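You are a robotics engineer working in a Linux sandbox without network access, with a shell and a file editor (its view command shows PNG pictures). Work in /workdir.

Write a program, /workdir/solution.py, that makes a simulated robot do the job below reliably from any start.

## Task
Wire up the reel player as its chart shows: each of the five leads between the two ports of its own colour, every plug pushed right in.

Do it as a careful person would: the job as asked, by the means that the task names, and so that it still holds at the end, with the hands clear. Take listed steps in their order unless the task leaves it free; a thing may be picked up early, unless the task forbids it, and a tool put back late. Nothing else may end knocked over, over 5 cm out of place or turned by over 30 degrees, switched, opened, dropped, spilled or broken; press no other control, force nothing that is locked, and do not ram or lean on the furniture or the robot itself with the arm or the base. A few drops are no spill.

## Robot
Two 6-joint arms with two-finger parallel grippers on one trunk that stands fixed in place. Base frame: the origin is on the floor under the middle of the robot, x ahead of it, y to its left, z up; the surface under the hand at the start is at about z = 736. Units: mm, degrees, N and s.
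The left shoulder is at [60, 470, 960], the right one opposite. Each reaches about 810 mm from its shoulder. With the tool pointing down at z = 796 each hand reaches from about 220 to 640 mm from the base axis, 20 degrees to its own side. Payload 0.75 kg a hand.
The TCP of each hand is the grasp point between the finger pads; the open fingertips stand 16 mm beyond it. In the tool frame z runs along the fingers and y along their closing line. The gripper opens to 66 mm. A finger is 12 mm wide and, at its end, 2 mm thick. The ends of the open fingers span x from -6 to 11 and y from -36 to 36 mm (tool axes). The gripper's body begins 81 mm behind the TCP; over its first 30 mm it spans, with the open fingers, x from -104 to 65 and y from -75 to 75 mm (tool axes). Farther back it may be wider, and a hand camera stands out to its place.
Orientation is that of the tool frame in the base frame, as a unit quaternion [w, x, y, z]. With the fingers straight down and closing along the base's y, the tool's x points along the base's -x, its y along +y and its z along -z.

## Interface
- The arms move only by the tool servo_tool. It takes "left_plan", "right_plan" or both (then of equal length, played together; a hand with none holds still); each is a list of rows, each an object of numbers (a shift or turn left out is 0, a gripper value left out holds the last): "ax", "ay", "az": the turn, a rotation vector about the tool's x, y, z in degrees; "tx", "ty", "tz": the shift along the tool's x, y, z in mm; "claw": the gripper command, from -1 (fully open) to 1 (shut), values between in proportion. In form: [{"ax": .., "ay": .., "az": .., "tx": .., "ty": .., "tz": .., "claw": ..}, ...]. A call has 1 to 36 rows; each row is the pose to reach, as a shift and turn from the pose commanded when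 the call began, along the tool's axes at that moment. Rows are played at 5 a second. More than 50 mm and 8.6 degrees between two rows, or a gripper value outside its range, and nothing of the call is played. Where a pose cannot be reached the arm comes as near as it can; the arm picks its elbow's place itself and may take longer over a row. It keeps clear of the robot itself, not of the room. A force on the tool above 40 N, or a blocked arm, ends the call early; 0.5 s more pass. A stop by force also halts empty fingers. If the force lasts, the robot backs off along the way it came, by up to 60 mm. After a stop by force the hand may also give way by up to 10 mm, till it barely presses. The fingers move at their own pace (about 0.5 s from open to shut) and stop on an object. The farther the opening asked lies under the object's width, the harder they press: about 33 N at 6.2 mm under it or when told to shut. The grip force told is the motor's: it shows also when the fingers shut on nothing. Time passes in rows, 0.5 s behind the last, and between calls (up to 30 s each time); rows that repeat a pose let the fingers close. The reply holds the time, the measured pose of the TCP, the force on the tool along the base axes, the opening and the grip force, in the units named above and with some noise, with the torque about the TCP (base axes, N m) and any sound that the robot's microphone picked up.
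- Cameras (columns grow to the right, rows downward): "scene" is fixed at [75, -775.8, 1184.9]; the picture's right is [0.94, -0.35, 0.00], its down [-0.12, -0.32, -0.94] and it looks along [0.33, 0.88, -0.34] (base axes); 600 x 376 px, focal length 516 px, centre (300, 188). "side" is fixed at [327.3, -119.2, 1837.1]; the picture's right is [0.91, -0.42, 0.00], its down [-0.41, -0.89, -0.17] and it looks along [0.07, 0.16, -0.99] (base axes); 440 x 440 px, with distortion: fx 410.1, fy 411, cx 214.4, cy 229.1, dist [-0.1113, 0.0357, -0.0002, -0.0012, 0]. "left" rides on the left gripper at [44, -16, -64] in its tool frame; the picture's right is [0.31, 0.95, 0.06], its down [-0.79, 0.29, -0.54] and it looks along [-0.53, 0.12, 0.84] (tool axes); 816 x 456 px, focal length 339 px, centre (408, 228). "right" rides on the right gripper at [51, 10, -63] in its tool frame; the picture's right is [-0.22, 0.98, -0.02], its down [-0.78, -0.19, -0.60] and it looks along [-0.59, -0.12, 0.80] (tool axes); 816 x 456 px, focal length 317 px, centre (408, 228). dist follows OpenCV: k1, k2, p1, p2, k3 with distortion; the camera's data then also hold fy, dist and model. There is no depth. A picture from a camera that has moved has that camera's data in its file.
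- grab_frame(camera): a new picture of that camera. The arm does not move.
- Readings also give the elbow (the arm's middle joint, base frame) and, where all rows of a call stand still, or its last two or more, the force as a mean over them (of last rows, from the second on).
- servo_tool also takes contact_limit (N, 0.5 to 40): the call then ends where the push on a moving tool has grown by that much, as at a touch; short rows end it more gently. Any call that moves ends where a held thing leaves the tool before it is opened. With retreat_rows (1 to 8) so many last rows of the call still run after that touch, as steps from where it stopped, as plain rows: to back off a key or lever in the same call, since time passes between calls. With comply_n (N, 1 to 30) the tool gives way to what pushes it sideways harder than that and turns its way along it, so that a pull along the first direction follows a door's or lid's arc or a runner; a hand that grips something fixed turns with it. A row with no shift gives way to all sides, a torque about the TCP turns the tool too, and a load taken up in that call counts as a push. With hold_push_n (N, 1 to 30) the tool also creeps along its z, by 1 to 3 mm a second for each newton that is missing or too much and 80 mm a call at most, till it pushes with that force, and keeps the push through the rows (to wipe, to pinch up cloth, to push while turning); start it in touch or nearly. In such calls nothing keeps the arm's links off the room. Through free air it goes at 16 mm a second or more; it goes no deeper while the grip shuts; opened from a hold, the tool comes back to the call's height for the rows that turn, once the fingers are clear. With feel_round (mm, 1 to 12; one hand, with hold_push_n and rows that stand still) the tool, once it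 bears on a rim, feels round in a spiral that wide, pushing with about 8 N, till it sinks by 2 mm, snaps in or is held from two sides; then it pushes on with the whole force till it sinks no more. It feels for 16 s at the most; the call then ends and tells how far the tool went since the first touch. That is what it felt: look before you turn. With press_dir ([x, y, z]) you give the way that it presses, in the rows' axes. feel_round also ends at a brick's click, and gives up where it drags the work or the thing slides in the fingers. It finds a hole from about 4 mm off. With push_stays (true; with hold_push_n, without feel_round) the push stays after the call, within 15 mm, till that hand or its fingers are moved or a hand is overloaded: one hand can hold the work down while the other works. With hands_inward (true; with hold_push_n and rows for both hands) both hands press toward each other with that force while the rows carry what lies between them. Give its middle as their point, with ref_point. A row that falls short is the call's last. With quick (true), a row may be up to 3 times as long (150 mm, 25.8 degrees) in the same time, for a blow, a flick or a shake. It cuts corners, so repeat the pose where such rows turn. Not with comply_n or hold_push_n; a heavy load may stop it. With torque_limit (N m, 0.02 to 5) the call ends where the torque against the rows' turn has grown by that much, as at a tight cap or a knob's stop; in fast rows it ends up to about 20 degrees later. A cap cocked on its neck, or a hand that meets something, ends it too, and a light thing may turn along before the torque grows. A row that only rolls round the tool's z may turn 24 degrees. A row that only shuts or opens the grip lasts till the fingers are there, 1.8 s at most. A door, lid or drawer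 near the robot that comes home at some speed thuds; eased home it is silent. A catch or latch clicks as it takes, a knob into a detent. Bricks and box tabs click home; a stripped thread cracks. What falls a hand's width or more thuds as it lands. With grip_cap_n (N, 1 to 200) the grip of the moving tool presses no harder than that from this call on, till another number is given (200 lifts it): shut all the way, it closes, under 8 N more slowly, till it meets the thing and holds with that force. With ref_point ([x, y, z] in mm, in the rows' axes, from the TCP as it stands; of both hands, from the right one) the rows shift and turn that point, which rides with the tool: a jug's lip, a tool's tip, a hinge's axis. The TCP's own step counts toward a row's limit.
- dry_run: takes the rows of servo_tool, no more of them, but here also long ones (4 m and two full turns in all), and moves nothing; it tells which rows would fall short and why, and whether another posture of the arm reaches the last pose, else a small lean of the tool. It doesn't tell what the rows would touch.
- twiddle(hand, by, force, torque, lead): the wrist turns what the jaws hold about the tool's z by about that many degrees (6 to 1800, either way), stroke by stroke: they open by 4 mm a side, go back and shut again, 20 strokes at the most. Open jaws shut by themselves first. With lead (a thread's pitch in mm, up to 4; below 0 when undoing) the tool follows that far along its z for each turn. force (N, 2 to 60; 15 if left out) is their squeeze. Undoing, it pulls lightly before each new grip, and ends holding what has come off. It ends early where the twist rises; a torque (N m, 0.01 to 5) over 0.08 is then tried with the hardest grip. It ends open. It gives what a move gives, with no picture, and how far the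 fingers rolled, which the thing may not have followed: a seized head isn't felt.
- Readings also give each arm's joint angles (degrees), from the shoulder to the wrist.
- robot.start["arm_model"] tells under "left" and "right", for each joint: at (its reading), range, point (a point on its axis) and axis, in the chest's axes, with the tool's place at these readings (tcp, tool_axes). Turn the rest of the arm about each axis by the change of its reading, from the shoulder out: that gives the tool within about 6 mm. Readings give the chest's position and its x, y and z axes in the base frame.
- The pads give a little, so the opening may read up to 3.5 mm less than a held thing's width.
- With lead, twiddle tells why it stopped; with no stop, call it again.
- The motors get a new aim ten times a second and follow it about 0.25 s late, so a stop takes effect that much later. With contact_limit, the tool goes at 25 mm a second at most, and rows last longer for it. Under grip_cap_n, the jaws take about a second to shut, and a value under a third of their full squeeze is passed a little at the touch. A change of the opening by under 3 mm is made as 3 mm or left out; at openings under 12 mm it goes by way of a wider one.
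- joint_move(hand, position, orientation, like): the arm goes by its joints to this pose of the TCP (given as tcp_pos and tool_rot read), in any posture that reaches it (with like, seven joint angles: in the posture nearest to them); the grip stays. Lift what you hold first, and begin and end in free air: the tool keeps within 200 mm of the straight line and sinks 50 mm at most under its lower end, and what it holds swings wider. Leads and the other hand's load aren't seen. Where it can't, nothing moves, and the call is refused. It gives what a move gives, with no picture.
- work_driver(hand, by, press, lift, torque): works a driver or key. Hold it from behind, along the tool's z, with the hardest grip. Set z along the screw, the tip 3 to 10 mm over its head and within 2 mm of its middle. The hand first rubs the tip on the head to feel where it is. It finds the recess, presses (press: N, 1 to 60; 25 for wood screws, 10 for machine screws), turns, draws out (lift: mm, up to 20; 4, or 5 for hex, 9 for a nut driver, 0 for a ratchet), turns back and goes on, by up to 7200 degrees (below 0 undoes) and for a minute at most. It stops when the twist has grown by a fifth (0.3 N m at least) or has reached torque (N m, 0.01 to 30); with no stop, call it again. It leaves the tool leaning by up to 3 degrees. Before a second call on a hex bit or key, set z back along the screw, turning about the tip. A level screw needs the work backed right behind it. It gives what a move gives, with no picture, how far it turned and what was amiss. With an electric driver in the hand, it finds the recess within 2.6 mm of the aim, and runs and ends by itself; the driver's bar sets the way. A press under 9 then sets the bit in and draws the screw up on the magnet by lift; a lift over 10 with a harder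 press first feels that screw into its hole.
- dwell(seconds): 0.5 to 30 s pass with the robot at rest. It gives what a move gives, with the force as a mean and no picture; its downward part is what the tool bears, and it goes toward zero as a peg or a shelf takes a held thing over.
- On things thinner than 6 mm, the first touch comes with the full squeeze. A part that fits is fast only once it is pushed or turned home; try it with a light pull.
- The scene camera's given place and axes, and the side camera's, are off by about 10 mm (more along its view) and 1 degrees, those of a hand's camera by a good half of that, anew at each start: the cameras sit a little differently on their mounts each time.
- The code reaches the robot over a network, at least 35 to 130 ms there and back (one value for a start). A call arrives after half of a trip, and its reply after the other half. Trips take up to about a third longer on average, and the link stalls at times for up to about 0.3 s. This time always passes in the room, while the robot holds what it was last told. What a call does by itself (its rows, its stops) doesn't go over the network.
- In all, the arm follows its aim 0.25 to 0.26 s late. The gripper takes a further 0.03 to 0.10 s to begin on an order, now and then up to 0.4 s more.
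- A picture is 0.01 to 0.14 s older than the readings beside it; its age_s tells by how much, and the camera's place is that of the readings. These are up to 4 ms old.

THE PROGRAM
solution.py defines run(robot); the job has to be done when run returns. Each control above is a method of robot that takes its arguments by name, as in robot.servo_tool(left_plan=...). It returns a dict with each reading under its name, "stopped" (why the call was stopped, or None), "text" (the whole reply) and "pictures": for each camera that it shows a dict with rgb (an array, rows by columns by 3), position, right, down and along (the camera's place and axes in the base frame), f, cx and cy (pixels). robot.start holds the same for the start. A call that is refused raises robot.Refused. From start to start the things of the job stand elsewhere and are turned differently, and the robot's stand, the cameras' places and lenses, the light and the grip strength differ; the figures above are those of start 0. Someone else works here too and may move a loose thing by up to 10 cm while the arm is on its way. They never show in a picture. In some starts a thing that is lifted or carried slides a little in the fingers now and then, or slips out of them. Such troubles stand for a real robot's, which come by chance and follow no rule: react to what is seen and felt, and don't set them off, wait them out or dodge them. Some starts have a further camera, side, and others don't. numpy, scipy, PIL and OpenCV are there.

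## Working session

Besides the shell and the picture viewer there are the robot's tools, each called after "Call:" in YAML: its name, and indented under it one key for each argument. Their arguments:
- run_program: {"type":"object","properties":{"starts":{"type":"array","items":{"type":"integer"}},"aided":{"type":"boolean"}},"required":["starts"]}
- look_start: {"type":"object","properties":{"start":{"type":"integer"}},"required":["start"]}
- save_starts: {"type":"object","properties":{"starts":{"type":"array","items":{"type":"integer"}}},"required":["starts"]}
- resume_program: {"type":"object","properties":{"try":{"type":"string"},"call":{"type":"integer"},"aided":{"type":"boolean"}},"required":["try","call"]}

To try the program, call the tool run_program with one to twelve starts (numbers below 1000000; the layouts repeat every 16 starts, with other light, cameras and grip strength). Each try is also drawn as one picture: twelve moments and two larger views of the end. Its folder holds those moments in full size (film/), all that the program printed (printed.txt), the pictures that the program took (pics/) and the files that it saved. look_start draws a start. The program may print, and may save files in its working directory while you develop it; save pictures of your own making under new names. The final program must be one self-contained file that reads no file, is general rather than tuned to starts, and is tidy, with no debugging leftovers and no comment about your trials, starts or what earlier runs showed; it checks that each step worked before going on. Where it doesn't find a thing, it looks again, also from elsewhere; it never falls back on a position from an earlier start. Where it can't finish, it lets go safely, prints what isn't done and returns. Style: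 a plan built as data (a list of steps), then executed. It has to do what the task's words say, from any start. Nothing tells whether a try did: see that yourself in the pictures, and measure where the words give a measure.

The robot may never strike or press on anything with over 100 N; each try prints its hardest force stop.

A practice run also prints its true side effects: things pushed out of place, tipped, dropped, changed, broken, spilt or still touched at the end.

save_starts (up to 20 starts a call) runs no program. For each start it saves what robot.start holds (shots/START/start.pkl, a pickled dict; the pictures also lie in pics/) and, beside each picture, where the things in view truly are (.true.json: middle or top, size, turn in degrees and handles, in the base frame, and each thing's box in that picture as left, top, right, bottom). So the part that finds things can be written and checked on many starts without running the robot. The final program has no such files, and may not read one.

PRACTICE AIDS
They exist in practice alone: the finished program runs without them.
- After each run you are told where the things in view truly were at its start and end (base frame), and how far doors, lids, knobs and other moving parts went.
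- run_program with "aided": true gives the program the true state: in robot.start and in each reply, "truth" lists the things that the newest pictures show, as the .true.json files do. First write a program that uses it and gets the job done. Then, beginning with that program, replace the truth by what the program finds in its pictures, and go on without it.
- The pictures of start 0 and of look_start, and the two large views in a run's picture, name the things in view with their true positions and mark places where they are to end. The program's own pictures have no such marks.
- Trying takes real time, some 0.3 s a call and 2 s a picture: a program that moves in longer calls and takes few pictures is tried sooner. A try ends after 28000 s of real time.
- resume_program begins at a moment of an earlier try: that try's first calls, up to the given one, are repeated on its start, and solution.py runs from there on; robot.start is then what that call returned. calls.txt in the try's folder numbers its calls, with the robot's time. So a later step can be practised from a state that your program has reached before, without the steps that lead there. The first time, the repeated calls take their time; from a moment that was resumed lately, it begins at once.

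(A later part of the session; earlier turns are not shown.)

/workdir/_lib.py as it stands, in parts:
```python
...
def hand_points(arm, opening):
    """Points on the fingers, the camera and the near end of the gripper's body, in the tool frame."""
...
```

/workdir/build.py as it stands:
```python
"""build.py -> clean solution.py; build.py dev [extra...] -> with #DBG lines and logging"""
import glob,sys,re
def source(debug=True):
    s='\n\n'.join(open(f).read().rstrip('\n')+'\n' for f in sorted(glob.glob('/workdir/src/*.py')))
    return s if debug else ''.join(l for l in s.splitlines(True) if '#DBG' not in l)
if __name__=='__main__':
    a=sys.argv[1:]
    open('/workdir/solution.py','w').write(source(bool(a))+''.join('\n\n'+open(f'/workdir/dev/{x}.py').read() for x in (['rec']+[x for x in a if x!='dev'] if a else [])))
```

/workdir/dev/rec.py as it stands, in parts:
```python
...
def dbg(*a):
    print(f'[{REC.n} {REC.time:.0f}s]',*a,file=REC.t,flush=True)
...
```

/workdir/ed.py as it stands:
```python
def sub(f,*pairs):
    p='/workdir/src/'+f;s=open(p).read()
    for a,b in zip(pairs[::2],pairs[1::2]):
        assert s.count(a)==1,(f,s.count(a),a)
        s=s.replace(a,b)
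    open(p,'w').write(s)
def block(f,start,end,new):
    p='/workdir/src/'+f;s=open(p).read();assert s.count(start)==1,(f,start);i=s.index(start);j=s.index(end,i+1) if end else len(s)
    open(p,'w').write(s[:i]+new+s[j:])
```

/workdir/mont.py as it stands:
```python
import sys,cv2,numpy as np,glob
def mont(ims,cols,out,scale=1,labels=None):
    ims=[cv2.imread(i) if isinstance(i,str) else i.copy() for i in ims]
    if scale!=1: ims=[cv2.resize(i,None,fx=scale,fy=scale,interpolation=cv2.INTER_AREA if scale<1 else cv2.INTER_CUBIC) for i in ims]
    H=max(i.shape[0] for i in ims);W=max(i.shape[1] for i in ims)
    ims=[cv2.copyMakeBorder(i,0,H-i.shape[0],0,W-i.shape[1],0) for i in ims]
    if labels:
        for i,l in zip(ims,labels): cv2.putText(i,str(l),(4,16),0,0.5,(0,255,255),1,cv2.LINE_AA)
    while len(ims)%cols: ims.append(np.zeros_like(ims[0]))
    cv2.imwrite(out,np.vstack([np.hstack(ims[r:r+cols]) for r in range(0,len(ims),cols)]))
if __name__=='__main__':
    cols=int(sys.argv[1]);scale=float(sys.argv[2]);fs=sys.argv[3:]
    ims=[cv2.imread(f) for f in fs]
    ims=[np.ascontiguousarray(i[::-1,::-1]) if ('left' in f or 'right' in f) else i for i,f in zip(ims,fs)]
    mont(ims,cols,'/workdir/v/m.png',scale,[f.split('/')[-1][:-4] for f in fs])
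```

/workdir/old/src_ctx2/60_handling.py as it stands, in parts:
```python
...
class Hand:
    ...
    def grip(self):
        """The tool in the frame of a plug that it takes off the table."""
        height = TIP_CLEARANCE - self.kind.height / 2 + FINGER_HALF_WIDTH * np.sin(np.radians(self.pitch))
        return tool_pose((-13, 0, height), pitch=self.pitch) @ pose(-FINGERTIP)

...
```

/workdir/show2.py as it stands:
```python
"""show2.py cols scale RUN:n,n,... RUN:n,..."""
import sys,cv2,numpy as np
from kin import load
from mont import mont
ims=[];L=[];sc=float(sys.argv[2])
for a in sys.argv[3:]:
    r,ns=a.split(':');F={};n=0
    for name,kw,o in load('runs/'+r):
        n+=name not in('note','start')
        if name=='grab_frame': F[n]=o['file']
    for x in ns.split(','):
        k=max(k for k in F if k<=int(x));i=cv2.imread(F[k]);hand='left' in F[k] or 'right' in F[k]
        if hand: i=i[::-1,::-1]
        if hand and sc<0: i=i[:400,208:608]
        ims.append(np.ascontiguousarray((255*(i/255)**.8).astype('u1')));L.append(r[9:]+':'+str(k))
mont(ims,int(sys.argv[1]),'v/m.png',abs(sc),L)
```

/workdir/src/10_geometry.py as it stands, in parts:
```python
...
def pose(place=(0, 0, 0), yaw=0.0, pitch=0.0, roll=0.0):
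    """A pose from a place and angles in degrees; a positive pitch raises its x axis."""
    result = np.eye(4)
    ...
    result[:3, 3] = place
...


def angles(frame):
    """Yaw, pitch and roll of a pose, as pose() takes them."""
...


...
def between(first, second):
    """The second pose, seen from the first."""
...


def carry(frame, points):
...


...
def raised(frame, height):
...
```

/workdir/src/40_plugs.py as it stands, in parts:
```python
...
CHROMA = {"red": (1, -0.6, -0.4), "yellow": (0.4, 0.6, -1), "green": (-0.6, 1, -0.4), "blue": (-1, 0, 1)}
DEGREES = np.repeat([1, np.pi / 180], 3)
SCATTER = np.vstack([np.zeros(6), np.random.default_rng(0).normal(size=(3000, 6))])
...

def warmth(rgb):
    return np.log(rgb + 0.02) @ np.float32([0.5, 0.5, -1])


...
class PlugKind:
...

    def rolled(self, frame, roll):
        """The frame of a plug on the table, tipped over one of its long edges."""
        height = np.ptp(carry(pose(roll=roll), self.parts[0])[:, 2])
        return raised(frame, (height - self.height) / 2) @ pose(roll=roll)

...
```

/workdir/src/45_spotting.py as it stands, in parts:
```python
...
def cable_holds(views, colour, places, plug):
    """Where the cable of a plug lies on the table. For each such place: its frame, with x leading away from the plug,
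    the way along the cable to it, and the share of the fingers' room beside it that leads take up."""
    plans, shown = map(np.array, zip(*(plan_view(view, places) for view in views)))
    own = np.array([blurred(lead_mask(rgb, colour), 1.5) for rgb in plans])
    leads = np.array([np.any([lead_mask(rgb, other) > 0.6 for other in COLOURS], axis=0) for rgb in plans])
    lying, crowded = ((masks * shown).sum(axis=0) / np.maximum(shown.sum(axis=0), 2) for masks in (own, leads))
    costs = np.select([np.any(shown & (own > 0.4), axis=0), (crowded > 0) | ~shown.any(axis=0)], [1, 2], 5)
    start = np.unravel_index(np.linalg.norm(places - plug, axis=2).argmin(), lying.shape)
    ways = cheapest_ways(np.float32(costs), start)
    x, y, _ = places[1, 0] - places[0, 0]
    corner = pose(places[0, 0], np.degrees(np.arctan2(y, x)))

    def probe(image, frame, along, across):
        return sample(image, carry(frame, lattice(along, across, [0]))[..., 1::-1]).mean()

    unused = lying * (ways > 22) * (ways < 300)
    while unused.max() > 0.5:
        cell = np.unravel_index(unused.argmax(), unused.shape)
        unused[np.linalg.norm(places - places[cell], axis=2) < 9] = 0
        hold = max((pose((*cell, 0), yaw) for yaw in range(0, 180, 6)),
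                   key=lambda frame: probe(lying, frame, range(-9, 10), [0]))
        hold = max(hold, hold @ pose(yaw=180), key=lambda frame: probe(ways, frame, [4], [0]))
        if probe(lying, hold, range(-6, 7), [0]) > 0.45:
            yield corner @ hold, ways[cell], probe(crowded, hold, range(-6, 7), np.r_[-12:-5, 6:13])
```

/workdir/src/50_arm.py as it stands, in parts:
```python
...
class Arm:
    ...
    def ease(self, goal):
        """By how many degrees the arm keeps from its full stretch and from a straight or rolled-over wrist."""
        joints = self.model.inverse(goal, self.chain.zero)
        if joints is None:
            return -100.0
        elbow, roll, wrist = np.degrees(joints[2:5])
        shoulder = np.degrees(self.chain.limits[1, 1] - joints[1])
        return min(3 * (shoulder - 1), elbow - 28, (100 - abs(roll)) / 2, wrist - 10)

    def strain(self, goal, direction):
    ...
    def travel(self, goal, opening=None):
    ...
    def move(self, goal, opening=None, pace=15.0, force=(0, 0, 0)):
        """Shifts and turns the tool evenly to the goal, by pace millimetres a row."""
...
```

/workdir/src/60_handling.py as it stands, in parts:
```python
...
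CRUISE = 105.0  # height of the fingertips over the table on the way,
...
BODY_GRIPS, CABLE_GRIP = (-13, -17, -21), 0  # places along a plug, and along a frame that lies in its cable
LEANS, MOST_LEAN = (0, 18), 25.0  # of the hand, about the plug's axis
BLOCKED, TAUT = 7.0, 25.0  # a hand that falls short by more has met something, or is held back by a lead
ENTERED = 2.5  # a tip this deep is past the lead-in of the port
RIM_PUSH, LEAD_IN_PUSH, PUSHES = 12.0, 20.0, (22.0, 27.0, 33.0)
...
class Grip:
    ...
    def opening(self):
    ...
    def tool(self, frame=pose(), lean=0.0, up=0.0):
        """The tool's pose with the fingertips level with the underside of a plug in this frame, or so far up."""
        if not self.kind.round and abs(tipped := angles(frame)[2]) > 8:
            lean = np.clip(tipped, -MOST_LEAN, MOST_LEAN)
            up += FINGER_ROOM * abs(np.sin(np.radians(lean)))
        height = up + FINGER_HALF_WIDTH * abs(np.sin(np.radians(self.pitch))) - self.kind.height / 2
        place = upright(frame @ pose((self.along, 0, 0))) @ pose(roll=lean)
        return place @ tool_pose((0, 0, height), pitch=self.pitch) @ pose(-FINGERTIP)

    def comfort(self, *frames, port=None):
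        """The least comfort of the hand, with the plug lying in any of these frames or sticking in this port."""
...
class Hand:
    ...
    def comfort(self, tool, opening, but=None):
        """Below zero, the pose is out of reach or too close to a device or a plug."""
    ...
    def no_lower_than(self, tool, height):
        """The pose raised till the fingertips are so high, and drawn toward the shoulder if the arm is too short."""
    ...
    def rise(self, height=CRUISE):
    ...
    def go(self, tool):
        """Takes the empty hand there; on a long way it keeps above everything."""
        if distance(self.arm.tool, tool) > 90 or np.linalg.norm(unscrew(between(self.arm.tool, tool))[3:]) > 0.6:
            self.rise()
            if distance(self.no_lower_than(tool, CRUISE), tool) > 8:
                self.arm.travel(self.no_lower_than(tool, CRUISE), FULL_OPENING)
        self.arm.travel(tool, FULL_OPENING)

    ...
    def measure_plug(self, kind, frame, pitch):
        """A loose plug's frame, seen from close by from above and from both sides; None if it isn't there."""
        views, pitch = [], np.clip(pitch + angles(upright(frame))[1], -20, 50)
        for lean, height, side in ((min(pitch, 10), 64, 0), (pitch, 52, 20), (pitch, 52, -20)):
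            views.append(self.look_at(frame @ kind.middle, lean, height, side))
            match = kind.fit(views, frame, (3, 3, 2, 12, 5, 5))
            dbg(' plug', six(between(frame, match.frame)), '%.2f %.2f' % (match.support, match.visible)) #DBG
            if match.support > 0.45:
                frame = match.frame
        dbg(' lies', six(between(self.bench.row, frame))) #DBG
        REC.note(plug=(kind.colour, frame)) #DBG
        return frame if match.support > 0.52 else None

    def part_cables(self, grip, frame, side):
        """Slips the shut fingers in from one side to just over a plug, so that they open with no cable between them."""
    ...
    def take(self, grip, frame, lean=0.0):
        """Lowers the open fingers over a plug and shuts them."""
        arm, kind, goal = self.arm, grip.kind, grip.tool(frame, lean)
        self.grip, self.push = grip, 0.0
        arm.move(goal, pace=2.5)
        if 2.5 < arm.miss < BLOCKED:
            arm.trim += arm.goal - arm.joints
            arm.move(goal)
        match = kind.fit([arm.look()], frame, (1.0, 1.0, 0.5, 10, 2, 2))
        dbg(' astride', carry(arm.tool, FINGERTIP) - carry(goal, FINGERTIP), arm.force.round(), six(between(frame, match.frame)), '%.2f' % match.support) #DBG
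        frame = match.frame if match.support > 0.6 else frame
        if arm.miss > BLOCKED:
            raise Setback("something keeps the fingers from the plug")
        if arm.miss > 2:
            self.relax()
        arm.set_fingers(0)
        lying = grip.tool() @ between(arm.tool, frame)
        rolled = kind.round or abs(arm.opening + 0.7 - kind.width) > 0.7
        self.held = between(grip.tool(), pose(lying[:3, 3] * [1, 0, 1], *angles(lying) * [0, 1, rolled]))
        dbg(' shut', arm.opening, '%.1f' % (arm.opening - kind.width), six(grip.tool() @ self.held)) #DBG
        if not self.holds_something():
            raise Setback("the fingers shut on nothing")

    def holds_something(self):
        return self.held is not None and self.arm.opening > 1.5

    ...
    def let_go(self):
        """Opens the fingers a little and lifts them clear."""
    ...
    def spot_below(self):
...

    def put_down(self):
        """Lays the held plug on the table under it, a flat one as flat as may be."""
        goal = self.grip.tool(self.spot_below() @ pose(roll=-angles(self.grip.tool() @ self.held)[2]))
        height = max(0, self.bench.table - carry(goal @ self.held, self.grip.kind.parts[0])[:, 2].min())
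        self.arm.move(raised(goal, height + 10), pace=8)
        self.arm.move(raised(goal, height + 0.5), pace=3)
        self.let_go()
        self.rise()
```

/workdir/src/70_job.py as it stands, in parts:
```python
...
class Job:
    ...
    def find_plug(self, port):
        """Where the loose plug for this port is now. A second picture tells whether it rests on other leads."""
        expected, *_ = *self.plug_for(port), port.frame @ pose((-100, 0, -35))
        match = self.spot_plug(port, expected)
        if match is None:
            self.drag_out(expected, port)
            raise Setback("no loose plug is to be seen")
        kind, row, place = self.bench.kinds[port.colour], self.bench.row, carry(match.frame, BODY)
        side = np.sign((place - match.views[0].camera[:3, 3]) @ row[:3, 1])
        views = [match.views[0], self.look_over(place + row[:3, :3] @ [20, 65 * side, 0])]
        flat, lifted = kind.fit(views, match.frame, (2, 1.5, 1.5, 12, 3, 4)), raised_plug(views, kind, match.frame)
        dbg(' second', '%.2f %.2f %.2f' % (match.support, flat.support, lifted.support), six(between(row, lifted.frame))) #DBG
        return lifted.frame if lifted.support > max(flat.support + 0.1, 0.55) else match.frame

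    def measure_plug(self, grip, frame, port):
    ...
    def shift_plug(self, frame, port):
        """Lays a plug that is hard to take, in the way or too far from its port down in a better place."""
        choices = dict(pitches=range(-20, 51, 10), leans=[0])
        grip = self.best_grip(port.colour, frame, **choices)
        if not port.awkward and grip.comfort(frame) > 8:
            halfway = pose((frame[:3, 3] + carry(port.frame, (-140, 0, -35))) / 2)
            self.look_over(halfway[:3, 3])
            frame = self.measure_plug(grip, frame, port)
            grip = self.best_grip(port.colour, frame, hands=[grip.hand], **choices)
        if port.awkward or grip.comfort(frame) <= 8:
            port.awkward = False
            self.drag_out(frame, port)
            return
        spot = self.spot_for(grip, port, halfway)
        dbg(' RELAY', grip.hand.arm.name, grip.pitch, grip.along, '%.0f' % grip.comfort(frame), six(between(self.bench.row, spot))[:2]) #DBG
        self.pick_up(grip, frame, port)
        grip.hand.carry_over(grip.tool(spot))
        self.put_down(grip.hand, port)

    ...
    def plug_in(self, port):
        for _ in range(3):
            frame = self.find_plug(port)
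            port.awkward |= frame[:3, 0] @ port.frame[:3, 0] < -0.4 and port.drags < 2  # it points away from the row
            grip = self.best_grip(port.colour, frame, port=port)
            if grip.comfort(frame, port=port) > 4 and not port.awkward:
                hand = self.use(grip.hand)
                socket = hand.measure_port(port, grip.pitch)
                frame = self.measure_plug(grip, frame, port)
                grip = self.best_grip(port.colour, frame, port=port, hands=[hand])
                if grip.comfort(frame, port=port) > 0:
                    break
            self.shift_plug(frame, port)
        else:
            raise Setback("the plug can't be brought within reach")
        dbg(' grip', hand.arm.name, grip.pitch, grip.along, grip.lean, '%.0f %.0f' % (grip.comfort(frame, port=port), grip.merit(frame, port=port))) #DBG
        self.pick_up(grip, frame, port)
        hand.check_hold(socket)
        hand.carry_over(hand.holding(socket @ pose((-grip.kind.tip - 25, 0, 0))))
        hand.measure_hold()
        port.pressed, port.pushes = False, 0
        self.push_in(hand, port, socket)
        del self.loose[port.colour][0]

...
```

```bash
cd /workdir && diff old/src_024/60_handling.py src/60_handling.py; diff old/src_024/70_job.py src/70_job.py | grep '^<' ; grep -l "RELAY" runs/02[0-4]*/dbg.txt | while read f; do echo $f $(grep -h RELAY $f | cut -c1-70 | tr '\n' ' ' | cut -c1-200); done
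```

```text
6c6
< BODY_GRIPS = (-13, -17, -21)  # places along a plug
---
> BODY_GRIPS, CABLE_GRIP = (-13, -17, -21), 0  # places along a plug, and along a frame that lies in its cable
13a14,19
> def upright(frame):
>     """A plug's frame without its roll, and without a pitch that is only slight."""
>     yaw, pitch, _ = angles(frame)
>     return pose(frame[:3, 3], yaw, pitch * (abs(pitch) > 13))
> 
> 
25c31
<         return (self.kind.width if self.along in BODY_GRIPS else 6.0) + 2 * FINGER_ROOM
---
>         return (6.0 if self.along == CABLE_GRIP else self.kind.width) + 2 * FINGER_ROOM
33c39
<         place = level(frame @ pose((self.along, 0, 0))) @ pose(roll=lean)
---
>         place = upright(frame @ pose((self.along, 0, 0))) @ pose(roll=lean)
119c125
<         views = []
---
>         views, pitch = [], np.clip(pitch + angles(upright(frame))[1], -20, 50)
132,133c138,139
<         height = np.ptp(carry(frame, grip.kind.parts[0])[:, 2]) / 2 + grip.kind.height / 2
<         sides = [grip.tool(level(frame) @ pose((0, 10 * way, 0)), up=height + 8) for way in (side, -side)]
---
>         height = np.ptp(carry(between(upright(frame), frame), grip.kind.parts[0])[:, 2]) / 2 + grip.kind.height / 2
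>         sides = [grip.tool(upright(frame) @ pose((0, 10 * way, 0)), up=height + 8) for way in (side, -side)]
168,170c174,176
<     def draw_back(self, way):
<         """Draws the held plug back by at least so much, from under cables and from under the plugs in the ports."""
<         drawn = level(self.arm.tool @ self.held) @ pose((-way, 0, 0))
---
>     def lift(self):
>         """Lifts the held plug, after drawing it back from under cables and from under the plugs in the ports."""
>         drawn = level(self.arm.tool @ self.held) @ pose((-18, 0, 0))
175,178c181
<         self.arm.move(pose(self.bench.row[:3, :3] @ [-back, 0, 6] - way * drawn[:3, 0]) @ self.arm.tool, pace=7)
< 
<     def lift(self):
<         self.draw_back(18)
---
>         self.arm.move(pose(self.bench.row[:3, :3] @ [-back, 0, 6] - 18 * drawn[:3, 0]) @ self.arm.tool, pace=7)
181,183c184,186
<     def carry_over(self, tool):
<         """Takes the held plug to over this pose of the tool, in stages, so as to notice a lead that draws tight."""
<         path = self.arm.way_to(self.no_lower_than(tool, CARRY), pace=10)
---
>     def tow(self, tool):
>         """Takes the held lead there in stages, so as to notice if it draws tight."""
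>         path = self.arm.way_to(tool, pace=10)
189a193,205
> 
>     def carry_over(self, tool):
>         self.tow(self.no_lower_than(tool, CARRY))
> 
>     def drag(self, grip, start, end):
>         """Takes hold of a cable, draws it over the table and lays it down."""
>         self.part_cables(grip, start, 0)
>         self.take(grip, start)
>         with contextlib.suppress(Setback):
>             self.arm.trim = np.zeros(6)
>             self.arm.move(raised(self.arm.tool, 10), pace=4)
>             self.tow(grip.tool(end, up=14))
>         self.put_down()
<         self.tugs = []  # where cables have been taken hold of
<     def find_plug(self, port):
<         """Where the loose plug for this port lies now."""
<         expected = known[0] if known else port.frame @ pose((-100, 0, -35))
<             raise Setback("no loose plug is to be seen")
<         return frames[0]
<     def measure_plug(self, grip, frame):
<         view = self.look_over(carry(level(frame), (-70, 0, 0)))
<         kind, options = self.bench.kinds[port.colour], []
<         flat = raised(level(frame), self.bench.table + kind.height / 2 - 2 - frame[2, 3])
<         for along, straight in trace_cable(view, kind, flat):
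<             place = straight @ pose((along, 0, 0))
<             tugged = sum(distance(place, tug) < 15 for tug in self.tugs)
<             for grip in self.grips(port.colour, pitches=(-10, 5, 20), places=[along], leans=[0]):
<                 room = min(grip.hand.clearance(grip.tool(straight), grip.opening), 20)
<                 merit = 2 * min(grip.comfort(straight), 10) + room + along / 10 - 15 * tugged
<                 options += [(merit, grip, straight, place)] * int(grip.comfort(straight) > 2)
<         _, grip, straight, place = max(options, key=lambda option: option[0])
<         dbg(' RELAY drag', grip.hand.arm.name, grip.pitch, '%.0f %.0f' % (grip.along, grip.comfort(straight))) #DBG
<         self.tugs.append(place)
<         self.use(grip.hand).part_cables(grip, straight, 0)
<         grip.hand.take(grip, straight)
<         grip.hand.draw_back(50)
<         self.put_down(grip.hand, port)
<             frame = self.measure_plug(grip, frame)
<                 frame = self.measure_plug(grip, frame)
<         if match.support < 0.4:
runs/020_start10/dbg.txt [157 233s] RELAY left 30 -13 25 [-124.0 10.1] [244 351s] RELAY left 30 -13 29 [-124.0 25.1] [608 794s] RELAY left 30 -13 32 [-104.0 250.1]
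runs/020_start12/dbg.txt [501 643s] RELAY left 30 -13 11 [-124.0 161.6] [938 1172s] RELAY left 30 -13 34 [-104.0 146.6] [1028 1293s] RELAY left 30 -13 28 [-104.0 71.6] [1116 1416s] RELAY left 30 -13 29 [-124.0 71.6]
runs/020_start13/dbg.txt [847 1045s] RELAY right 30 -13 33 [-84.0 -154.1]
runs/020_start14/dbg.txt [816 989s] RELAY left 30 -13 26 [-104.0 281.1]
runs/020_start15/dbg.txt [818 1012s] RELAY right 10 -46 5 [-64.0 -124.8] [849 1068s] RELAY right 10 -46 1 [-64.0 -124.8] [884 1122s] RELAY right 10 -46 0 [-64.0 -124.8] [1014 1297s] RELAY right 20 -46 -3 [-64.0 -124.8]
runs/020_start16/dbg.txt [875 1088s] RELAY right 30 -13 34 [-144.0 -274.3]
runs/020_start3/dbg.txt [478 642s] RELAY left 30 -13 32 [-84.0 249.8] [563 752s] RELAY left 30 -13 24 [-84.0 204.8]
runs/020_start5/dbg.txt [725 905s] RELAY left 30 -13 21 [-84.0 -19.7] [771 974s] RELAY left 30 -13 17 [-104.0 -19.7]
runs/020_start7/dbg.txt [326 425s] RELAY right 10 -13 27 [-104.0 -33.3] [418 565s] RELAY left 30 -13 18 [-124.0 -18.3]
runs/020_start8/dbg.txt [387 488s] RELAY left 0 -13 27 [-104.0 176.2]
runs/021_start19/dbg.txt [128 212s] RELAY drag left 5 -34 28 [187 300s] RELAY left 20 -13 22 [-144.0 54.5]
runs/021_start20/dbg.txt [732 1012s] RELAY right 20 -13 29 [-84.0 -49.2] [794 1130s] RELAY right 30 -13 24 [-84.0 -19.2]
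runs/021_start21/dbg.txt [650 846s] RELAY left 30 -13 22 [-64.0 -80.6] [783 1015s] RELAY drag right 20 -92 16 [843 1105s] RELAY drag right 5 -62 33 [1227 1686s] RELAY drag right 5 -32 21 [1288 1778s] RELAY drag right -10
runs/021_start30/dbg.txt [645 805s] RELAY drag right 20 -35 22 [748 935s] RELAY left 30 -13 24 [-104.0 280.7]
runs/021_start31/dbg.txt [643 859s] RELAY right 30 -13 30 [-64.0 -154.7]
runs/022_start24/dbg.txt [220 334s] RELAY left 0 -13 27 [-144.0 161.3]
runs/022_start34/dbg.txt [299 417s] RELAY left 20 -13 20 [-64.0 161.5]
runs/022_start35/dbg.txt [168 277s] RELAY drag left 5 -34 28 [224 358s] RELAY left 20 -13 22 [-144.0 55.3]
runs/022_start36/dbg.txt [662 882s] RELAY right 20 -13 29 [-84.0 -48.9]
runs/022_start37/dbg.txt [606 788s] RELAY left 30 -13 22 [-84.0 -79.5] [747 962s] RELAY drag right 20 -92 18
runs/022_start39/dbg.txt [505 657s] RELAY right 10 -13 27 [-124.0 -19.0]
runs/022_start46/dbg.txt [829 1015s] RELAY left 30 -13 25 [-104.0 281.2]
runs/022_start47/dbg.txt [648 842s] RELAY right 30 -13 30 [-84.0 -154.3]
runs/023_start35/dbg.txt [170 277s] RELAY drag left 5 -34 28 [227 360s] RELAY left 20 -13 21 [-144.0 55.5]
runs/023_start36/dbg.txt [677 893s] RELAY right 20 -13 29 [-84.0 -48.9] [751 1030s] RELAY right 30 -13 24 [-84.0 -18.9]
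runs/023_start51/dbg.txt [153 262s] RELAY left 30 -13 14 [-104.0 40.4]
runs/023_start53/dbg.txt [645 810s] RELAY left 30 -13 22 [-84.0 -79.2] [753 946s] RELAY drag right 20 -82 19 [812 1028s] RELAY drag right 5 -52 37
runs/023_start57/dbg.txt [748 948s] RELAY left 20 -13 36 [-144.0 41.1] [916 1178s] RELAY drag right 5 -34 22
runs/023_start62/dbg.txt [771 965s] RELAY left 30 -13 25 [-104.0 281.1]
runs/023_start63/dbg.txt [622 799s] RELAY right 30 -13 30 [-104.0 -64.2]
runs/024_start16015/dbg.txt [649 860s] RELAY right 30 -13 30 [-104.0 -79.3]
runs/024_start1603/dbg.txt [174 281s] RELAY left 30 -13 14 [-104.0 40.5]
runs/024_start3204/dbg.txt [714 922s] RELAY right 20 -13 29 [-84.0 -49.0] [777 1041s] RELAY right 30 -13 24 [-84.0 -19.0]
runs/024_start4805/dbg.txt [648 827s] RELAY left 30 -13 22 [-104.0 -94.4] [761 974s] RELAY drag right 20 -92 18
runs/024_start6407/dbg.txt [530 699s] RELAY right 10 -13 27 [-64.0 -93.3]
runs/024_start8008/dbg.txt [221 316s] RELAY left 0 -13 27 [-144.0 160.9]
```

```bash
cd /workdir && cat > e.py <<'E'
from ed import *
sub('60_handling.py',
'''LEANS, MOST_LEAN = (0, 18), 25.0  # of the hand, about the plug's axis
''','''LEANS, MOST_LEAN = (0, 18), 25.0  # of the hand, about the plug's axis
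TIPPING_LEANS = range(-44, 45, 4)
''',
'''(6.0 if self.along == CABLE_GRIP else self.kind.width)''','''(11.0 if self.along == CABLE_GRIP else self.kind.width)''',
'''        if not self.kind.round and abs(tipped := angles(frame)[2]) > 8:
            lean = np.clip(tipped, -MOST_LEAN, MOST_LEAN)
''','''        if 8 < abs(tipped := self.kind.tipped(frame)) < ON_EDGE:
            lean = np.clip(tipped, -MOST_LEAN, MOST_LEAN)
''',
'''            if match.support > 0.45:
                frame = match.frame
        dbg(' lies\'''','''            if match.support > 0.45:
                frame = kind.face_up(match.frame)
        dbg(' lies\'''',
'''        rolled = kind.round or abs(arm.opening + 0.7 - kind.width) > 0.7
        self.held = between(grip.tool(), pose(lying[:3, 3] * [1, 0, 1], *angles(lying) * [0, 1, rolled]))
''','''        _, pitch, roll = angles(lying)
        for span, square in () if kind.round else ((kind.width, 0), (kind.height, np.copysign(89, roll))):
            roll = square if abs(arm.opening + 0.7 - span) < 0.7 else roll
        self.held = between(grip.tool(), pose(lying[:3, 3] * [1, 0, 1], 0, pitch, roll))
''',
'''self.arm.opening > 1.5''','''self.arm.opening > 0.7''',
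'''        self.part_cables(grip, start, 0)
''','''        self.rise()
        self.arm.travel(self.no_lower_than(grip.tool(start), CRUISE - 20), grip.opening)
        self.arm.move(grip.tool(start, up=15), pace=8)
''',
'''        goal = self.grip.tool(self.spot_below() @ pose(roll=-angles(self.grip.tool() @ self.held)[2]))
        height = max(0, self.bench.table - carry(goal @ self.held, self.grip.kind.parts[0])[:, 2].min())
''','''        grip, points = self.grip, hand_points(self.arm, self.grip.opening)
        goals = [grip.tool(self.spot_below())]
        for goal in (grip.tool(self.spot_below(), lean) for lean in TIPPING_LEANS):
            lowest = carry(goal, points[points[:, 2] < -30])[:, 2].min()
            if lowest > self.bench.table + 12 and min(self.comfort(raised(goal, up), grip.opening) for up in (0, 30)) > 2:
                goals.append(goal)
        goal = min(goals, key=lambda goal: abs(grip.kind.tipped(goal @ self.held)))
        height = max(0, self.bench.table - carry(goal @ self.held, grip.kind.parts[0])[:, 2].min())
''')
sub('40_plugs.py',
'''DEGREES = np''','''ON_EDGE = 60.0  # a flat plug that has tipped farther can only be taken by its faces
DEGREES = np''',
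'''    def rolled(self''','''    def tipped(self, frame):
        """By how many degrees a flat plug in this frame is off lying on one of its faces."""
        return 0.0 if self.round else angles(self.face_up(frame))[2]

    def face_up(self, frame):
        """Of the frames in which such a plug looks the same, the one with the least roll."""
        period = 360 / len(self.section) if self.round else 180
        return frame @ pose(roll=-period * round(angles(frame)[2] / period))

    def rolled(self''')
sub('50_arm.py',
'''        """By how many degrees the arm keeps from its full stretch and from a straight or rolled-over wrist."""''',
'''        """By how many degrees the arm keeps from its stops, its full stretch and a straight or rolled-over wrist."""''',
'''        shoulder = np.degrees(self.chain.limits[1, 1] - joints[1])
        return min(3 * (shoulder - 1), elbow - 28, (100 - abs(roll)) / 2, wrist - 10)
''','''        shoulder, bend, twist = np.degrees(self.chain.limits[:, 1] - abs(joints))[[1, 4, 5]]
        return min(3 * (shoulder - 1), 2 * bend, 2 * twist, elbow - 28, (100 - abs(roll)) / 2, wrist - 10)
''')
sub('70_job.py',
'''[20, 65 * side, 0]''','''[-5, 65 * side, 0]''',
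'''        choices = dict(pitches=range(-20, 51, 10), leans=[0])
''','''        on_edge = abs(self.bench.kinds[port.colour].tipped(frame)) > ON_EDGE  # only an upright hand can tip it over
        choices = dict(pitches=(-10, 0, 5) if on_edge else range(-20, 51, 10), leans=[0])
''',
'''                if grip.comfort(frame, port=port) > 0:
''','''                if grip.comfort(frame, port=port) > 0 and abs(grip.kind.tipped(frame)) < ON_EDGE:
''',
'''        return lifted.frame if lifted.support > max(flat.support + 0.1, 0.55) else match.frame
''','''        return kind.face_up(lifted.frame if lifted.support > max(flat.support + 0.1, 0.55) else match.frame)
''')
sub('45_spotting.py','np.r_[-12:-5, 6:13]','np.r_[-15:-5, 6:16]')
E
python3 e.py && sed -n 1,60p src/10_geometry.py
```

```text
"""Wires up the reel player: each of the five leads goes between the two ports of its own colour.

The hand cameras are first located on the fingers, and the arms are calibrated on the ports. Then each plug is found,
picked up, seen in the fingers and pushed into its port till it clicks. Pictures from close by tell whether it is right
in. The plan, a list of steps, stands at the end of this file.
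"""

import contextlib
import copy
import itertools
from dataclasses import dataclass, field

import cv2
import numpy as np
from scipy import ndimage
from scipy.optimize import least_squares
from scipy.spatial import ConvexHull
from scipy.spatial.transform import Rotation

# ---------------------------------------------------------------- geometry
# Poses are 4 x 4 matrices in millimetres; joint angles are in radians.


def pose(place=(0, 0, 0), yaw=0.0, pitch=0.0, roll=0.0):
    """A pose from a place and angles in degrees; a positive pitch raises its x axis."""
    result = np.eye(4)
    result[:3, :3] = Rotation.from_euler("ZYX", [yaw, -pitch, roll], degrees=True).as_matrix()
    result[:3, 3] = place
    return result


def angles(frame):
    """Yaw, pitch and roll of a pose, as pose() takes them."""
    return Rotation.from_matrix(frame[:3, :3]).as_euler("ZYX", degrees=True) * [1, -1, 1]


FINGERS_DOWN = np.diag([-1.0, 1.0, -1.0, 1.0])


def tool_pose(place, yaw=0.0, pitch=0.0, roll=0.0):
    """The tool with its fingers down; a positive pitch points them ahead."""
    return pose(place, yaw, pitch, roll) @ FINGERS_DOWN


def screw(step):
    """The pose made of a shift and a rotation vector."""
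    result = np.eye(4)
    result[:3, :3] = cv2.Rodrigues(np.array(step[3:], float))[0]
    result[:3, 3] = step[:3]
    return result


def unscrew(frame):
    return np.r_[frame[:3, 3], Rotation.from_matrix(frame[:3, :3]).as_rotvec()]


def between(first, second):
    """The second pose, seen from the first."""
    return np.linalg.solve(first, second)
```

```bash
cd /workdir && cat > e.py <<'E'
from ed import *
sub('40_plugs.py',
'''        """Of the frames in which such a plug looks the same, the one with the least roll."""
        period = 360 / len(self.section) if self.round else 180
        return frame @ pose(roll=-period * round(angles(frame)[2] / period))
''','XXX','''    def face_up(self, frame):
XXX
''','','angles(self.face_up(frame))','angles(face_up(frame))',
'''def warmth(rgb):''','''def face_up(frame):
    """A plug is the same upside down: of its two frames, the one with less roll."""
    return frame @ pose(roll=180 * (frame[2, 2] < 0))


def warmth(rgb):''')
sub('70_job.py','kind.face_up(','face_up(')
sub('60_handling.py','kind.face_up(','face_up(')
block('60_handling.py','    def put_down(self):',None,'''    def put_down(self):
        """Lays the held plug on the table under it, a flat one as flat as the hand can lean."""
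        grip, points = self.grip, hand_points(self.arm, self.grip.opening)
        goals = [grip.tool(self.spot_below())]
        for goal in (grip.tool(self.spot_below(), lean) for lean in TIPPING_LEANS):
            over_table = carry(goal, points[points[:, 2] < -30])[:, 2].min() - self.bench.table
            if over_table > 12 and all(self.comfort(raised(goal, up), grip.opening) > 2 for up in (0, 30)):
                goals.append(goal)
        goal = min(goals, key=lambda goal: abs(grip.kind.tipped(goal @ self.held)))
        lowest = carry(goal, np.vstack([points, carry(self.held, grip.kind.parts[0])]))[:, 2].min()
        for up, pace in ((10, 8), (0.5, 3)):
            self.arm.move(raised(goal, max(0, self.bench.table - lowest) + up), pace=pace)
        self.let_go()
        self.rise()
''')
E
python3 e.py && python3 build.py && python3 names.py solution.py && awk 'length>120' solution.py; python3 build.py dev state go
```

```text
undefined set()
unused {'run'}
attrs set only set()
long []
```

Call:
resume_program:
  try: "024_start9609"
  call: 681

```text
start 9609: the program ran to its end; ended at 2636 s after 1127 calls; force stops 1, the hardest at 40 N; side effects: none; picture: runs/026_start9609/film.png
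truly, at the start (base frame, mm): red sound lead middle [319.0, -190.0, 744.0]; red sound plug middle [396.0, -89.0, 745.0], turned -54.0 degrees; red sound plug middle [440.0, -149.0, 745.0], turned -58.0 degrees; blue usb lead middle [276.0, -35.0, 744.0]; blue usb plug middle [381.0, 32.0, 745.0], turned -74.0 degrees; blue usb plug middle [400.0, -38.0, 745.0], turned -74.0 degrees; white sound lead middle [332.0, 21.0, 743.0]; white sound plug middle [443.0, 83.0, 745.0], turned -77.0 degrees; white sound plug middle [459.0, 13.0, 745.0], turned -77.0 degrees; green power lead middle [312.0, -219.0, 744.0]; green power plug middle [438.0, -229.0, 747.0], turned -108.0 degrees; green power plug middle [411.0, -292.0, 746.0], turned -110.0 degrees; yellow video lead middle [300.0, 215.0, 743.0]; yellow video plug middle [385.0, 306.0, 746.0], turned -60.0 degrees; yellow video plug middle [422.0, 244.0, 746.0], turned -60.0 degrees; tiny paintbrush middle [306.0, -450.0, 784.0], turned 93.0 degrees
truly, at the end (base frame, mm): red sound lead middle [405.0, -196.0, 758.0]; red sound plug middle [502.0, -63.0, 781.0], turned -87.0 degrees; red sound plug middle [515.0, -320.0, 781.0], turned -88.0 degrees; blue usb lead middle [391.0, 11.0, 769.0]; blue usb plug middle [348.0, 94.0, 750.0], turned 92.0 degrees; blue usb plug middle [502.0, -140.0, 781.0], turned -88.0 degrees; white sound lead middle [391.0, 204.0, 765.0]; white sound plug middle [482.0, 349.0, 781.0], turned -87.0 degrees; white sound plug middle [492.0, 122.0, 781.0], turned -87.0 degrees; green power lead middle [425.0, -128.0, 773.0]; green power plug middle [507.0, -228.0, 781.0], turned -88.0 degrees; green power plug middle [497.0, -17.0, 781.0], turned -86.0 degrees; yellow video lead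 middle [372.0, 165.0, 755.0]; yellow video plug middle [485.0, 227.0, 781.0], turned -87.0 degrees; yellow video plug middle [380.0, 53.0, 746.0], turned 177.0 degrees; tiny paintbrush middle [306.0, -450.0, 784.0], turned 93.0 degrees
{'plug the blue lead into port 5 from the left': "the plug can't be brought within reach"}
```

```bash
cd /workdir && ./lg 026 0 9999 | grep -vE ' plug \[| port |seated|astride|STEP [58]' | cut -c1-130 | head -120
```

```text
[0 893s] STEP 4 plug the blue lead
[4 898s]  spot (-111 97 -144 | 0.81 1.00)
[7 902s]  second 0.81 0.73 0.80 [-113.7 93.8 8.4 -142.0 -27.3 -77.9]
[20 922s]  RELAY drag right -10 [-96.1 107.2] [-150.0 -50.8 -84.0] [-216.5 -156.7]
[27 938s]  shut 0.6 -16.4 [-0.2 0.0 -2.2 0.0 0.1 -0.1]
[27 938s] SETBACK the fingers shut on nothing
[30 942s] STEP 4 plug the blue lead
[34 950s]  spot (-110 96 -142 | 0.80 0.96)
[38 957s]  second 0.80 0.52 0.85 [-114.8 91.7 8.7 -141.7 -24.6 102.1]
[51 977s]  RELAY drag right 20 [-101.9 101.8] [-71.0 39.2 36.0] [-155.7 -52.8]
[58 992s]  shut 0.0 -17.0 [-0.6 0.0 -1.8 0.0 -0.5 0.0]
[58 992s] SETBACK the fingers shut on nothing
[61 997s] STEP 4 plug the blue lead
[66 1008s]  spot (-114 93 -141 | 0.88 1.00)
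[69 1014s]  second 0.88 0.61 0.81 [-115.1 91.3 8.9 -140.9 -24.3 105.6]
[88 1044s]  lies [-114.8 90.7 7.7 -141.0 -24.5 -75.0]
[103 1073s]  lies [-114.4 90.8 7.7 -140.9 -24.6 -74.9]
[103 1073s]  RELAY left 5 -13 39 [-84.0 11.2]
[113 1089s]  shut 9.2 -7.8 [-0.6 0.0 2.1 0.0 0.9 -89.0]
[118 1094s]  held [-0.2 0.3 1.4 0.9 0.3 -90.4] 0.57 0.58 
[135 1119s]     miss 7 [-10.0 16.0 1.0]
[136 1120s]     miss 9 [-12.0 20.0 0.0]
[137 1122s]     miss 10 [-7.0 12.0 0.0]
[138 1123s]     miss 9 [-11.0 18.0 0.0]
[139 1125s]     miss 8 [-4.0 11.0 1.0]
[140 1126s]     miss 9 [12.0 -14.0 -3.0]
[149 1140s]  spot (-150 55 -120 | 0.89 0.73)
[152 1146s]  second 0.89 0.87 0.89 [-149.6 54.4 4.6 -119.8 -0.3 6.9]
[171 1176s]  lies [-149.4 54.1 4.5 -120.0 -0.0 -0.1]
[171 1176s]  grip left 30 -13 0 28 -11
[181 1192s]  shut 9.2 -7.8 [0.6 0.0 -0.7 0.0 -0.3 -89.0]
[186 1197s]  held [-0.1 2.8 -0.6 4.7 -0.1 -90.7] 0.23 0.42 COVERED
[192 1208s] SETBACK another lead came up with the plug
[197 1221s]  spot (-95 -305 -7 | 0.81 0.87) (-63 -372 -49 | 0.75 1.00)
[200 1225s]  second 0.81 0.80 0.80 [-94.7 -304.7 4.9 -6.8 -1.9 8.8]
[218 1253s]  lies [-95.2 -305.0 5.9 -7.3 -2.0 -1.4]
[218 1253s]  grip right 25 -13 18 7 -22
[228 1269s]  shut 11.4 -0.4 [0.5 0.0 0.9 0.0 1.7 -13.8]
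[233 1274s]  held [1.4 -0.3 -0.5 -0.4 -0.4 -17.0] 0.61 0.65 
[244 1288s]  held [1.1 -0.3 -0.4 -0.4 -0.1 -15.8] 0.70 0.71 
[247 1291s]  held [1.5 -0.4 -0.4 -0.5 0.3 -18.2] 0.83 0.82 
[249 1294s]     0.0 [-0.2 0.5 0.1] [0.1 -0.3] [-11 -11   3] 
[250 1295s]     2.0 [1.1 -0.7 -0.3] [0.1 -0.2] [-13 -11   2] 
[251 1296s]     4.0 [2.4 -0.6 -0.5] [-0.3 -0.1] [-9 -4  3] 
[252 1297s]     6.0 [4.0 -0.6 -0.6] [-0.0 0.1] [-18 -11   1] 
[253 1298s]     6.0 [4.4 -0.6 -0.6] [0.1 -0.0] [-17 -13   4] 
[254 1298s]     9.0 [5.3 -0.6 -0.7] [-0.1 -0.3] [-22 -13   3] 
[255 1299s]     10.0 [7.4 -0.5 -0.6] [-0.4 -0.1] [-11  -2   1] 
[256 1300s]     11.0 [9.2 -0.4 -0.6] [-0.0 0.1] [-22 -12   1] click
[257 1301s]     14.0 [9.9 -0.6 -0.8] [-0.1 -0.2] [-25 -10   4] click
[258 1302s]  STOPPED stopped in row 1 (right hand): the force on the tool passed its limit at 40 N (the reading
[273 1322s]  spot (-38 -216 -64 | 0.94 0.90)
[276 1327s]  second 0.94 0.63 0.85 [-37.6 -213.9 4.6 -44.6 -25.7 -0.0]
[294 1352s]  lies [-37.9 -214.6 4.0 -46.1 -25.6 -2.6]
[294 1352s]  grip right 30 -13 0 13 -3
[304 1367s]  shut 11.2 -0.6 [-1.2 0.0 -0.4 0.0 1.3 1.3]
[309 1373s]  held [-0.2 -0.2 -0.9 0.3 1.9 -1.8] 0.72 0.73 
[317 1382s]  held [-1.1 -0.3 -0.4 -0.4 1.8 0.2] 0.83 0.85 
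[320 1386s]  held [-0.9 -0.3 -0.2 -0.5 1.9 2.7] 0.87 0.87 
[322 1389s]     0.0 [0.8 -0.2 -0.3] [-0.0 -0.1] [-10  -6   3] 
[323 1390s]     2.0 [1.6 -0.2 -0.2] [-0.0 -0.3] [-12  -7   2] 
[324 1391s]     4.0 [2.9 -0.2 -0.1] [-0.2 -0.2] [-15  -7   3] 
[325 1392s]     5 [4.7 -0.4 -0.3] [-0.3 -0.1] [-11  -1   4] 
[326 1393s]     6 [4.8 -0.5 -0.3] [-0.2 -0.1] [-20  -8   5] 
[327 1394s]     9 [5.4 -0.1 -0.5] [-0.4 -0.3] [-25 -10   6] 
[328 1394s]     12 [5.9 -0.1 -0.5] [-0.0 -0.3] [-27  -8   5] 
[329 1395s]     15 [7.1 -0.3 -0.4] [-0.0 -0.2] [-23  -5   2] 
[330 1396s]     16 [7.3 -0.4 -0.4] [0.2 -0.2] [-27  -7   2] 
[331 1397s]     19 [9.6 -0.3 -0.2] [-0.0 0.0] [-26  -6   1] click
[332 1398s]     22 [10.1 -0.2 -0.4] [-0.2 -0.2] [-33  -7   1] click
[333 1398s]     25 [10.1 -0.3 -0.5] [-0.3 -0.2] [-32  -2   2] click
[333 1398s]  PRESS green right 30 push 25 [0.8 -0.3 -0.5] True
[334 1400s]     0.0 [10.1 -0.2 -0.3] [-0.2 0.1] [1 3 4] click
[343 1410s] STEP 4 plug the blue lead
[348 1419s]  spot (-145 69 -117 | 0.84 1.00)
[351 1422s]  second 0.84 0.72 0.73 [-146.3 68.5 4.3 -115.7 -7.3 6.5]
[370 1453s]  lies [-146.2 67.5 3.6 -115.0 -9.9 1.3]
[370 1453s]  grip left 35 -13 0 24 -9
[380 1469s]  shut 9.2 -7.8 [-1.2 0.0 -3.2 0.0 -9.9 89.0]
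[385 1474s]  held [0.4 1.4 -3.2 2.0 -10.0 88.6] 0.41 0.41 
[385 1474s] SETBACK the plug sits badly in the fingers
[415 1517s]     miss 6 [5.0 -10.0 -6.0]
[417 1520s]     miss 6 [5.0 -10.0 -5.0]
[418 1522s]     miss 6 [7.0 -12.0 -6.0]
[419 1523s]     miss 7 [1.0 -4.0 -1.0]
[420 1524s]     miss 7 [-0.0 -3.0 2.0]
[426 1535s] STEP 4 plug the blue lead
[429 1540s]  spot (-103 127 -107 | 0.68 1.00)
[432 1544s]  spot (-103 129 -106 | 0.75 1.00)
[435 1549s]  second 0.75 0.68 0.68 [-103.5 127.0 5.2 -106.5 -1.4 0.5]
[448 1570s]  lies [-103.1 126.0 4.3 -107.1 0.5 -2.7]
[448 1570s]  RELAY left 10 -13 24 [-84.0 26.2]
[457 1584s] SETBACK something keeps the fingers from the plug
[460 1589s] STEP 4 plug the blue lead
[464 1599s]  spot (-76 127 -117 | 0.60 1.00)
[467 1602s]  spot (-76 127 -117 | 0.60 1.00)
[470 1606s]  spot (-78 127 -118 | 0.74 1.00)
[473 1611s]  second 0.74 0.68 0.69 [-78.6 126.8 6.9 -118.7 5.1 2.7]
[485 1626s]  RELAY drag left 20 [-69.6 142.9] [-115.0 -4.8 -60.0] [-147.8 -80.0]
[491 1642s]  shut 2.0 -15.0 [-1.0 0.0 -1.4 -0.0 -0.4 -0.1]
[505 1662s]  spot (-98 89 -113 | 0.76 0.94)
[508 1666s]  second 0.76 0.64 0.69 [-99.1 87.7 2.6 -111.7 -0.8 62.3]
[527 1695s]  lies [-99.5 87.5 4.0 -112.0 -0.8 2.0]
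[527 1695s]  grip left 10 -13 0 3 -50
[538 1713s]  shut 18.6 1.6 [-0.9 0.0 -3.8 0.0 -1.2 -23.0]
[543 1718s]  held [1.4 1.4 -0.9 1.3 1.3 -22.0] 0.31 0.36 
[543 1718s] SETBACK the plug sits badly in the fingers
[551 1730s]     miss 7 [17.0 -18.0 -5.0]
[552 1731s]     miss 9 [17.0 -19.0 -5.0]
[553 1732s]     miss 11 [18.0 -21.0 -6.0]
[554 1734s]     miss 13 [19.0 -22.0 -6.0]
[555 1736s]     miss 13 [18.0 -21.0 -6.0]
[556 1737s]     miss 7 [9.0 -10.0 1.0]
[560 1743s]     miss 7 [10.0 -11.0 -2.0]
[561 1745s]     miss 7 [10.0 -12.0 0.0]
[562 1746s]     miss 7 [8.0 -9.0 -1.0]
[563 1747s]     miss 7 [12.0 -14.0 -1.0]
[564 1749s]     miss 7 [11.0 -13.0 -0.0]
[588 1787s] STEP 4 plug the blue lead
[593 1795s]  spot (-72 155 -43 | 0.73 0.91)
```

```bash
cd /workdir && ./lg 026 171 186; ./lg 026 378 381; python3 show2.py 3 0.6 026_start9609:26,57,149,171,180,186,379,385,429
```

```text
[171 1176s]  plug [0.0 -0.0 0.7 -0.0 1.4 0.2] 0.62 1.00
[171 1176s]  lies [-149.4 54.1 4.5 -120.0 -0.0 -0.1]
[171 1176s]  grip left 30 -13 0 28 -11
[180 1190s]  astride [-0.2 -0.9 0.3] [-5.0 5.0 4.0] [0.9 -2.6 0.1 -2.3 -1.5 -17.7] 0.25
[181 1192s]  shut 9.2 -7.8 [0.6 0.0 -0.7 0.0 -0.3 -89.0]
[186 1197s]  held [-0.1 2.8 -0.6 4.7 -0.1 -90.7] 0.23 0.42 COVERED
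[379 1467s]  astride [0.0 -0.3 0.8] [-6.0 6.0 5.0] [-0.0 1.7 0.2 -2.1 -0.5 12.1] 0.22
[380 1469s]  shut 9.2 -7.8 [-1.2 0.0 -3.2 0.0 -9.9 89.0]
```

View /workdir/v/m.png

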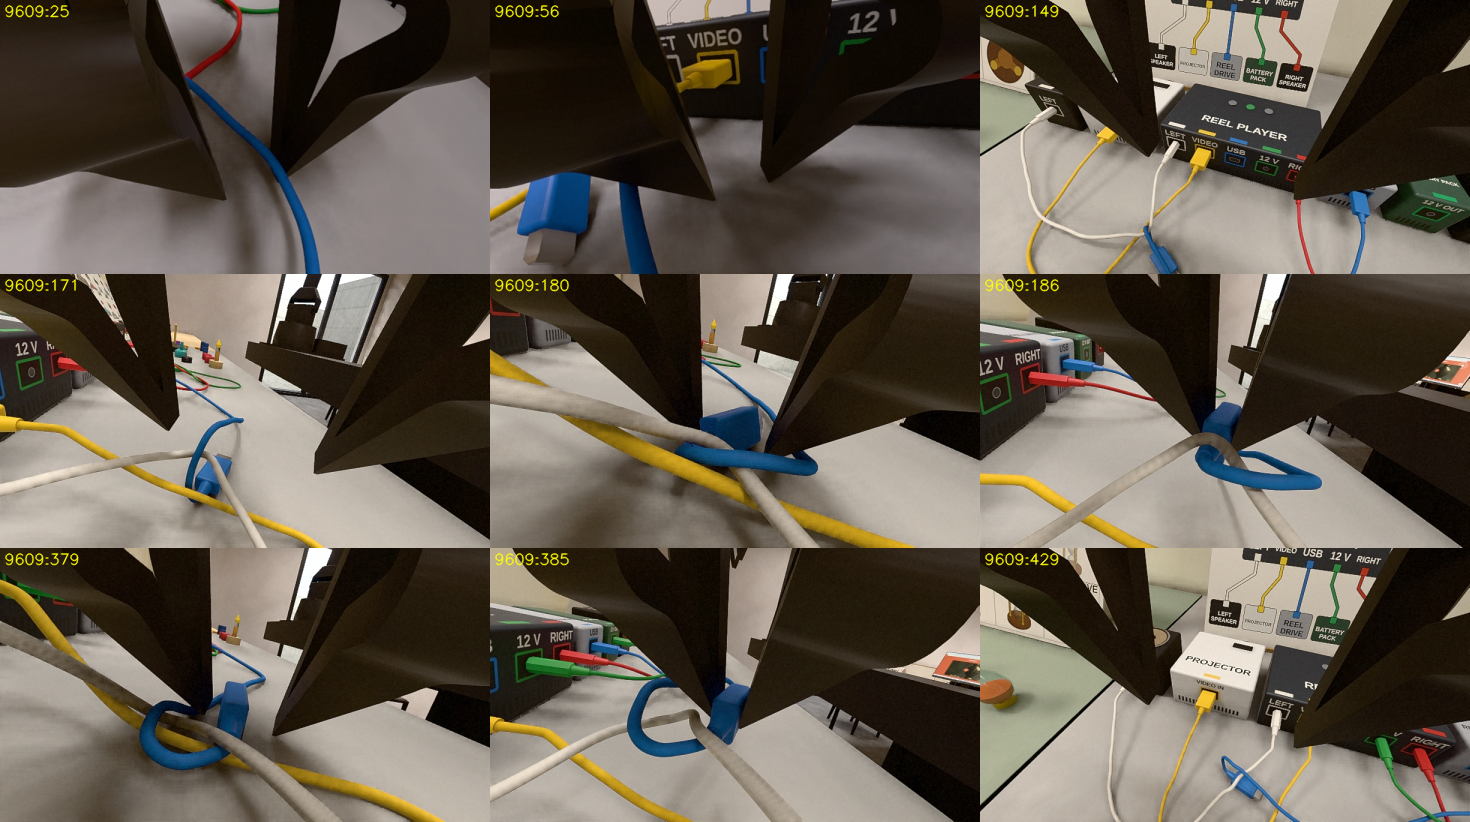

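```bash
cd /workdir && cat > e.py <<'E'
from ed import *
sub('60_handling.py',
'''        return self.held is not None and self.arm.opening > 0.7''',
'''        """A cable sinks into the pads too far to show in the opening."""
        return self.held is not None and (self.arm.opening > 1.5 or self.grip.along == CABLE_GRIP)''')
E
python3 e.py && python3 build.py dev state go
```

```text
(no output)
```

Call:
resume_program:
  try: "024_start9609"
  call: 681

```text
start 9609: the program ran to its end; ended at 4133 s after 2030 calls; force stops 13, the hardest at 40 N; side effects: none; picture: runs/027_start9609/film.png
truly, at the start (base frame, mm): red sound lead middle [319.0, -190.0, 744.0]; red sound plug middle [396.0, -89.0, 745.0], turned -54.0 degrees; red sound plug middle [440.0, -149.0, 745.0], turned -58.0 degrees; blue usb lead middle [276.0, -35.0, 744.0]; blue usb plug middle [381.0, 32.0, 745.0], turned -74.0 degrees; blue usb plug middle [400.0, -38.0, 745.0], turned -74.0 degrees; white sound lead middle [332.0, 21.0, 743.0]; white sound plug middle [443.0, 83.0, 745.0], turned -77.0 degrees; white sound plug middle [459.0, 13.0, 745.0], turned -77.0 degrees; green power lead middle [312.0, -219.0, 744.0]; green power plug middle [438.0, -229.0, 747.0], turned -108.0 degrees; green power plug middle [411.0, -292.0, 746.0], turned -110.0 degrees; yellow video lead middle [300.0, 215.0, 743.0]; yellow video plug middle [385.0, 306.0, 746.0], turned -60.0 degrees; yellow video plug middle [422.0, 244.0, 746.0], turned -60.0 degrees; tiny paintbrush middle [306.0, -450.0, 784.0], turned 93.0 degrees
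truly, at the end (base frame, mm): red sound lead middle [410.0, -175.0, 761.0]; red sound plug middle [501.0, -63.0, 781.0], turned -87.0 degrees; red sound plug middle [514.0, -320.0, 781.0], turned -88.0 degrees; blue usb lead middle [391.0, -38.0, 760.0]; blue usb plug middle [494.0, 29.0, 781.0], turned -86.0 degrees; blue usb plug middle [502.0, -139.0, 781.0], turned -92.0 degrees; white sound lead middle [421.0, 185.0, 771.0]; white sound plug middle [482.0, 349.0, 781.0], turned -86.0 degrees; white sound plug middle [492.0, 122.0, 781.0], turned -87.0 degrees; green power lead middle [398.0, -89.0, 764.0]; green power plug middle [472.0, -159.0, 751.0], turned -111.0 degrees; green power plug middle [496.0, -16.0, 781.0], turned 90.0 degrees; yellow video lead middle [420.0, 113.0, 765.0]; yellow video plug middle [485.0, 227.0, 781.0], turned -87.0 degrees; yellow video plug middle [492.0, 76.0, 781.0], turned -88.0 degrees; tiny paintbrush middle [306.0, -450.0, 784.0], turned 93.0 degrees
{'plug the green lead into port 9 from the left': "the plug can't be brought within reach"}
```

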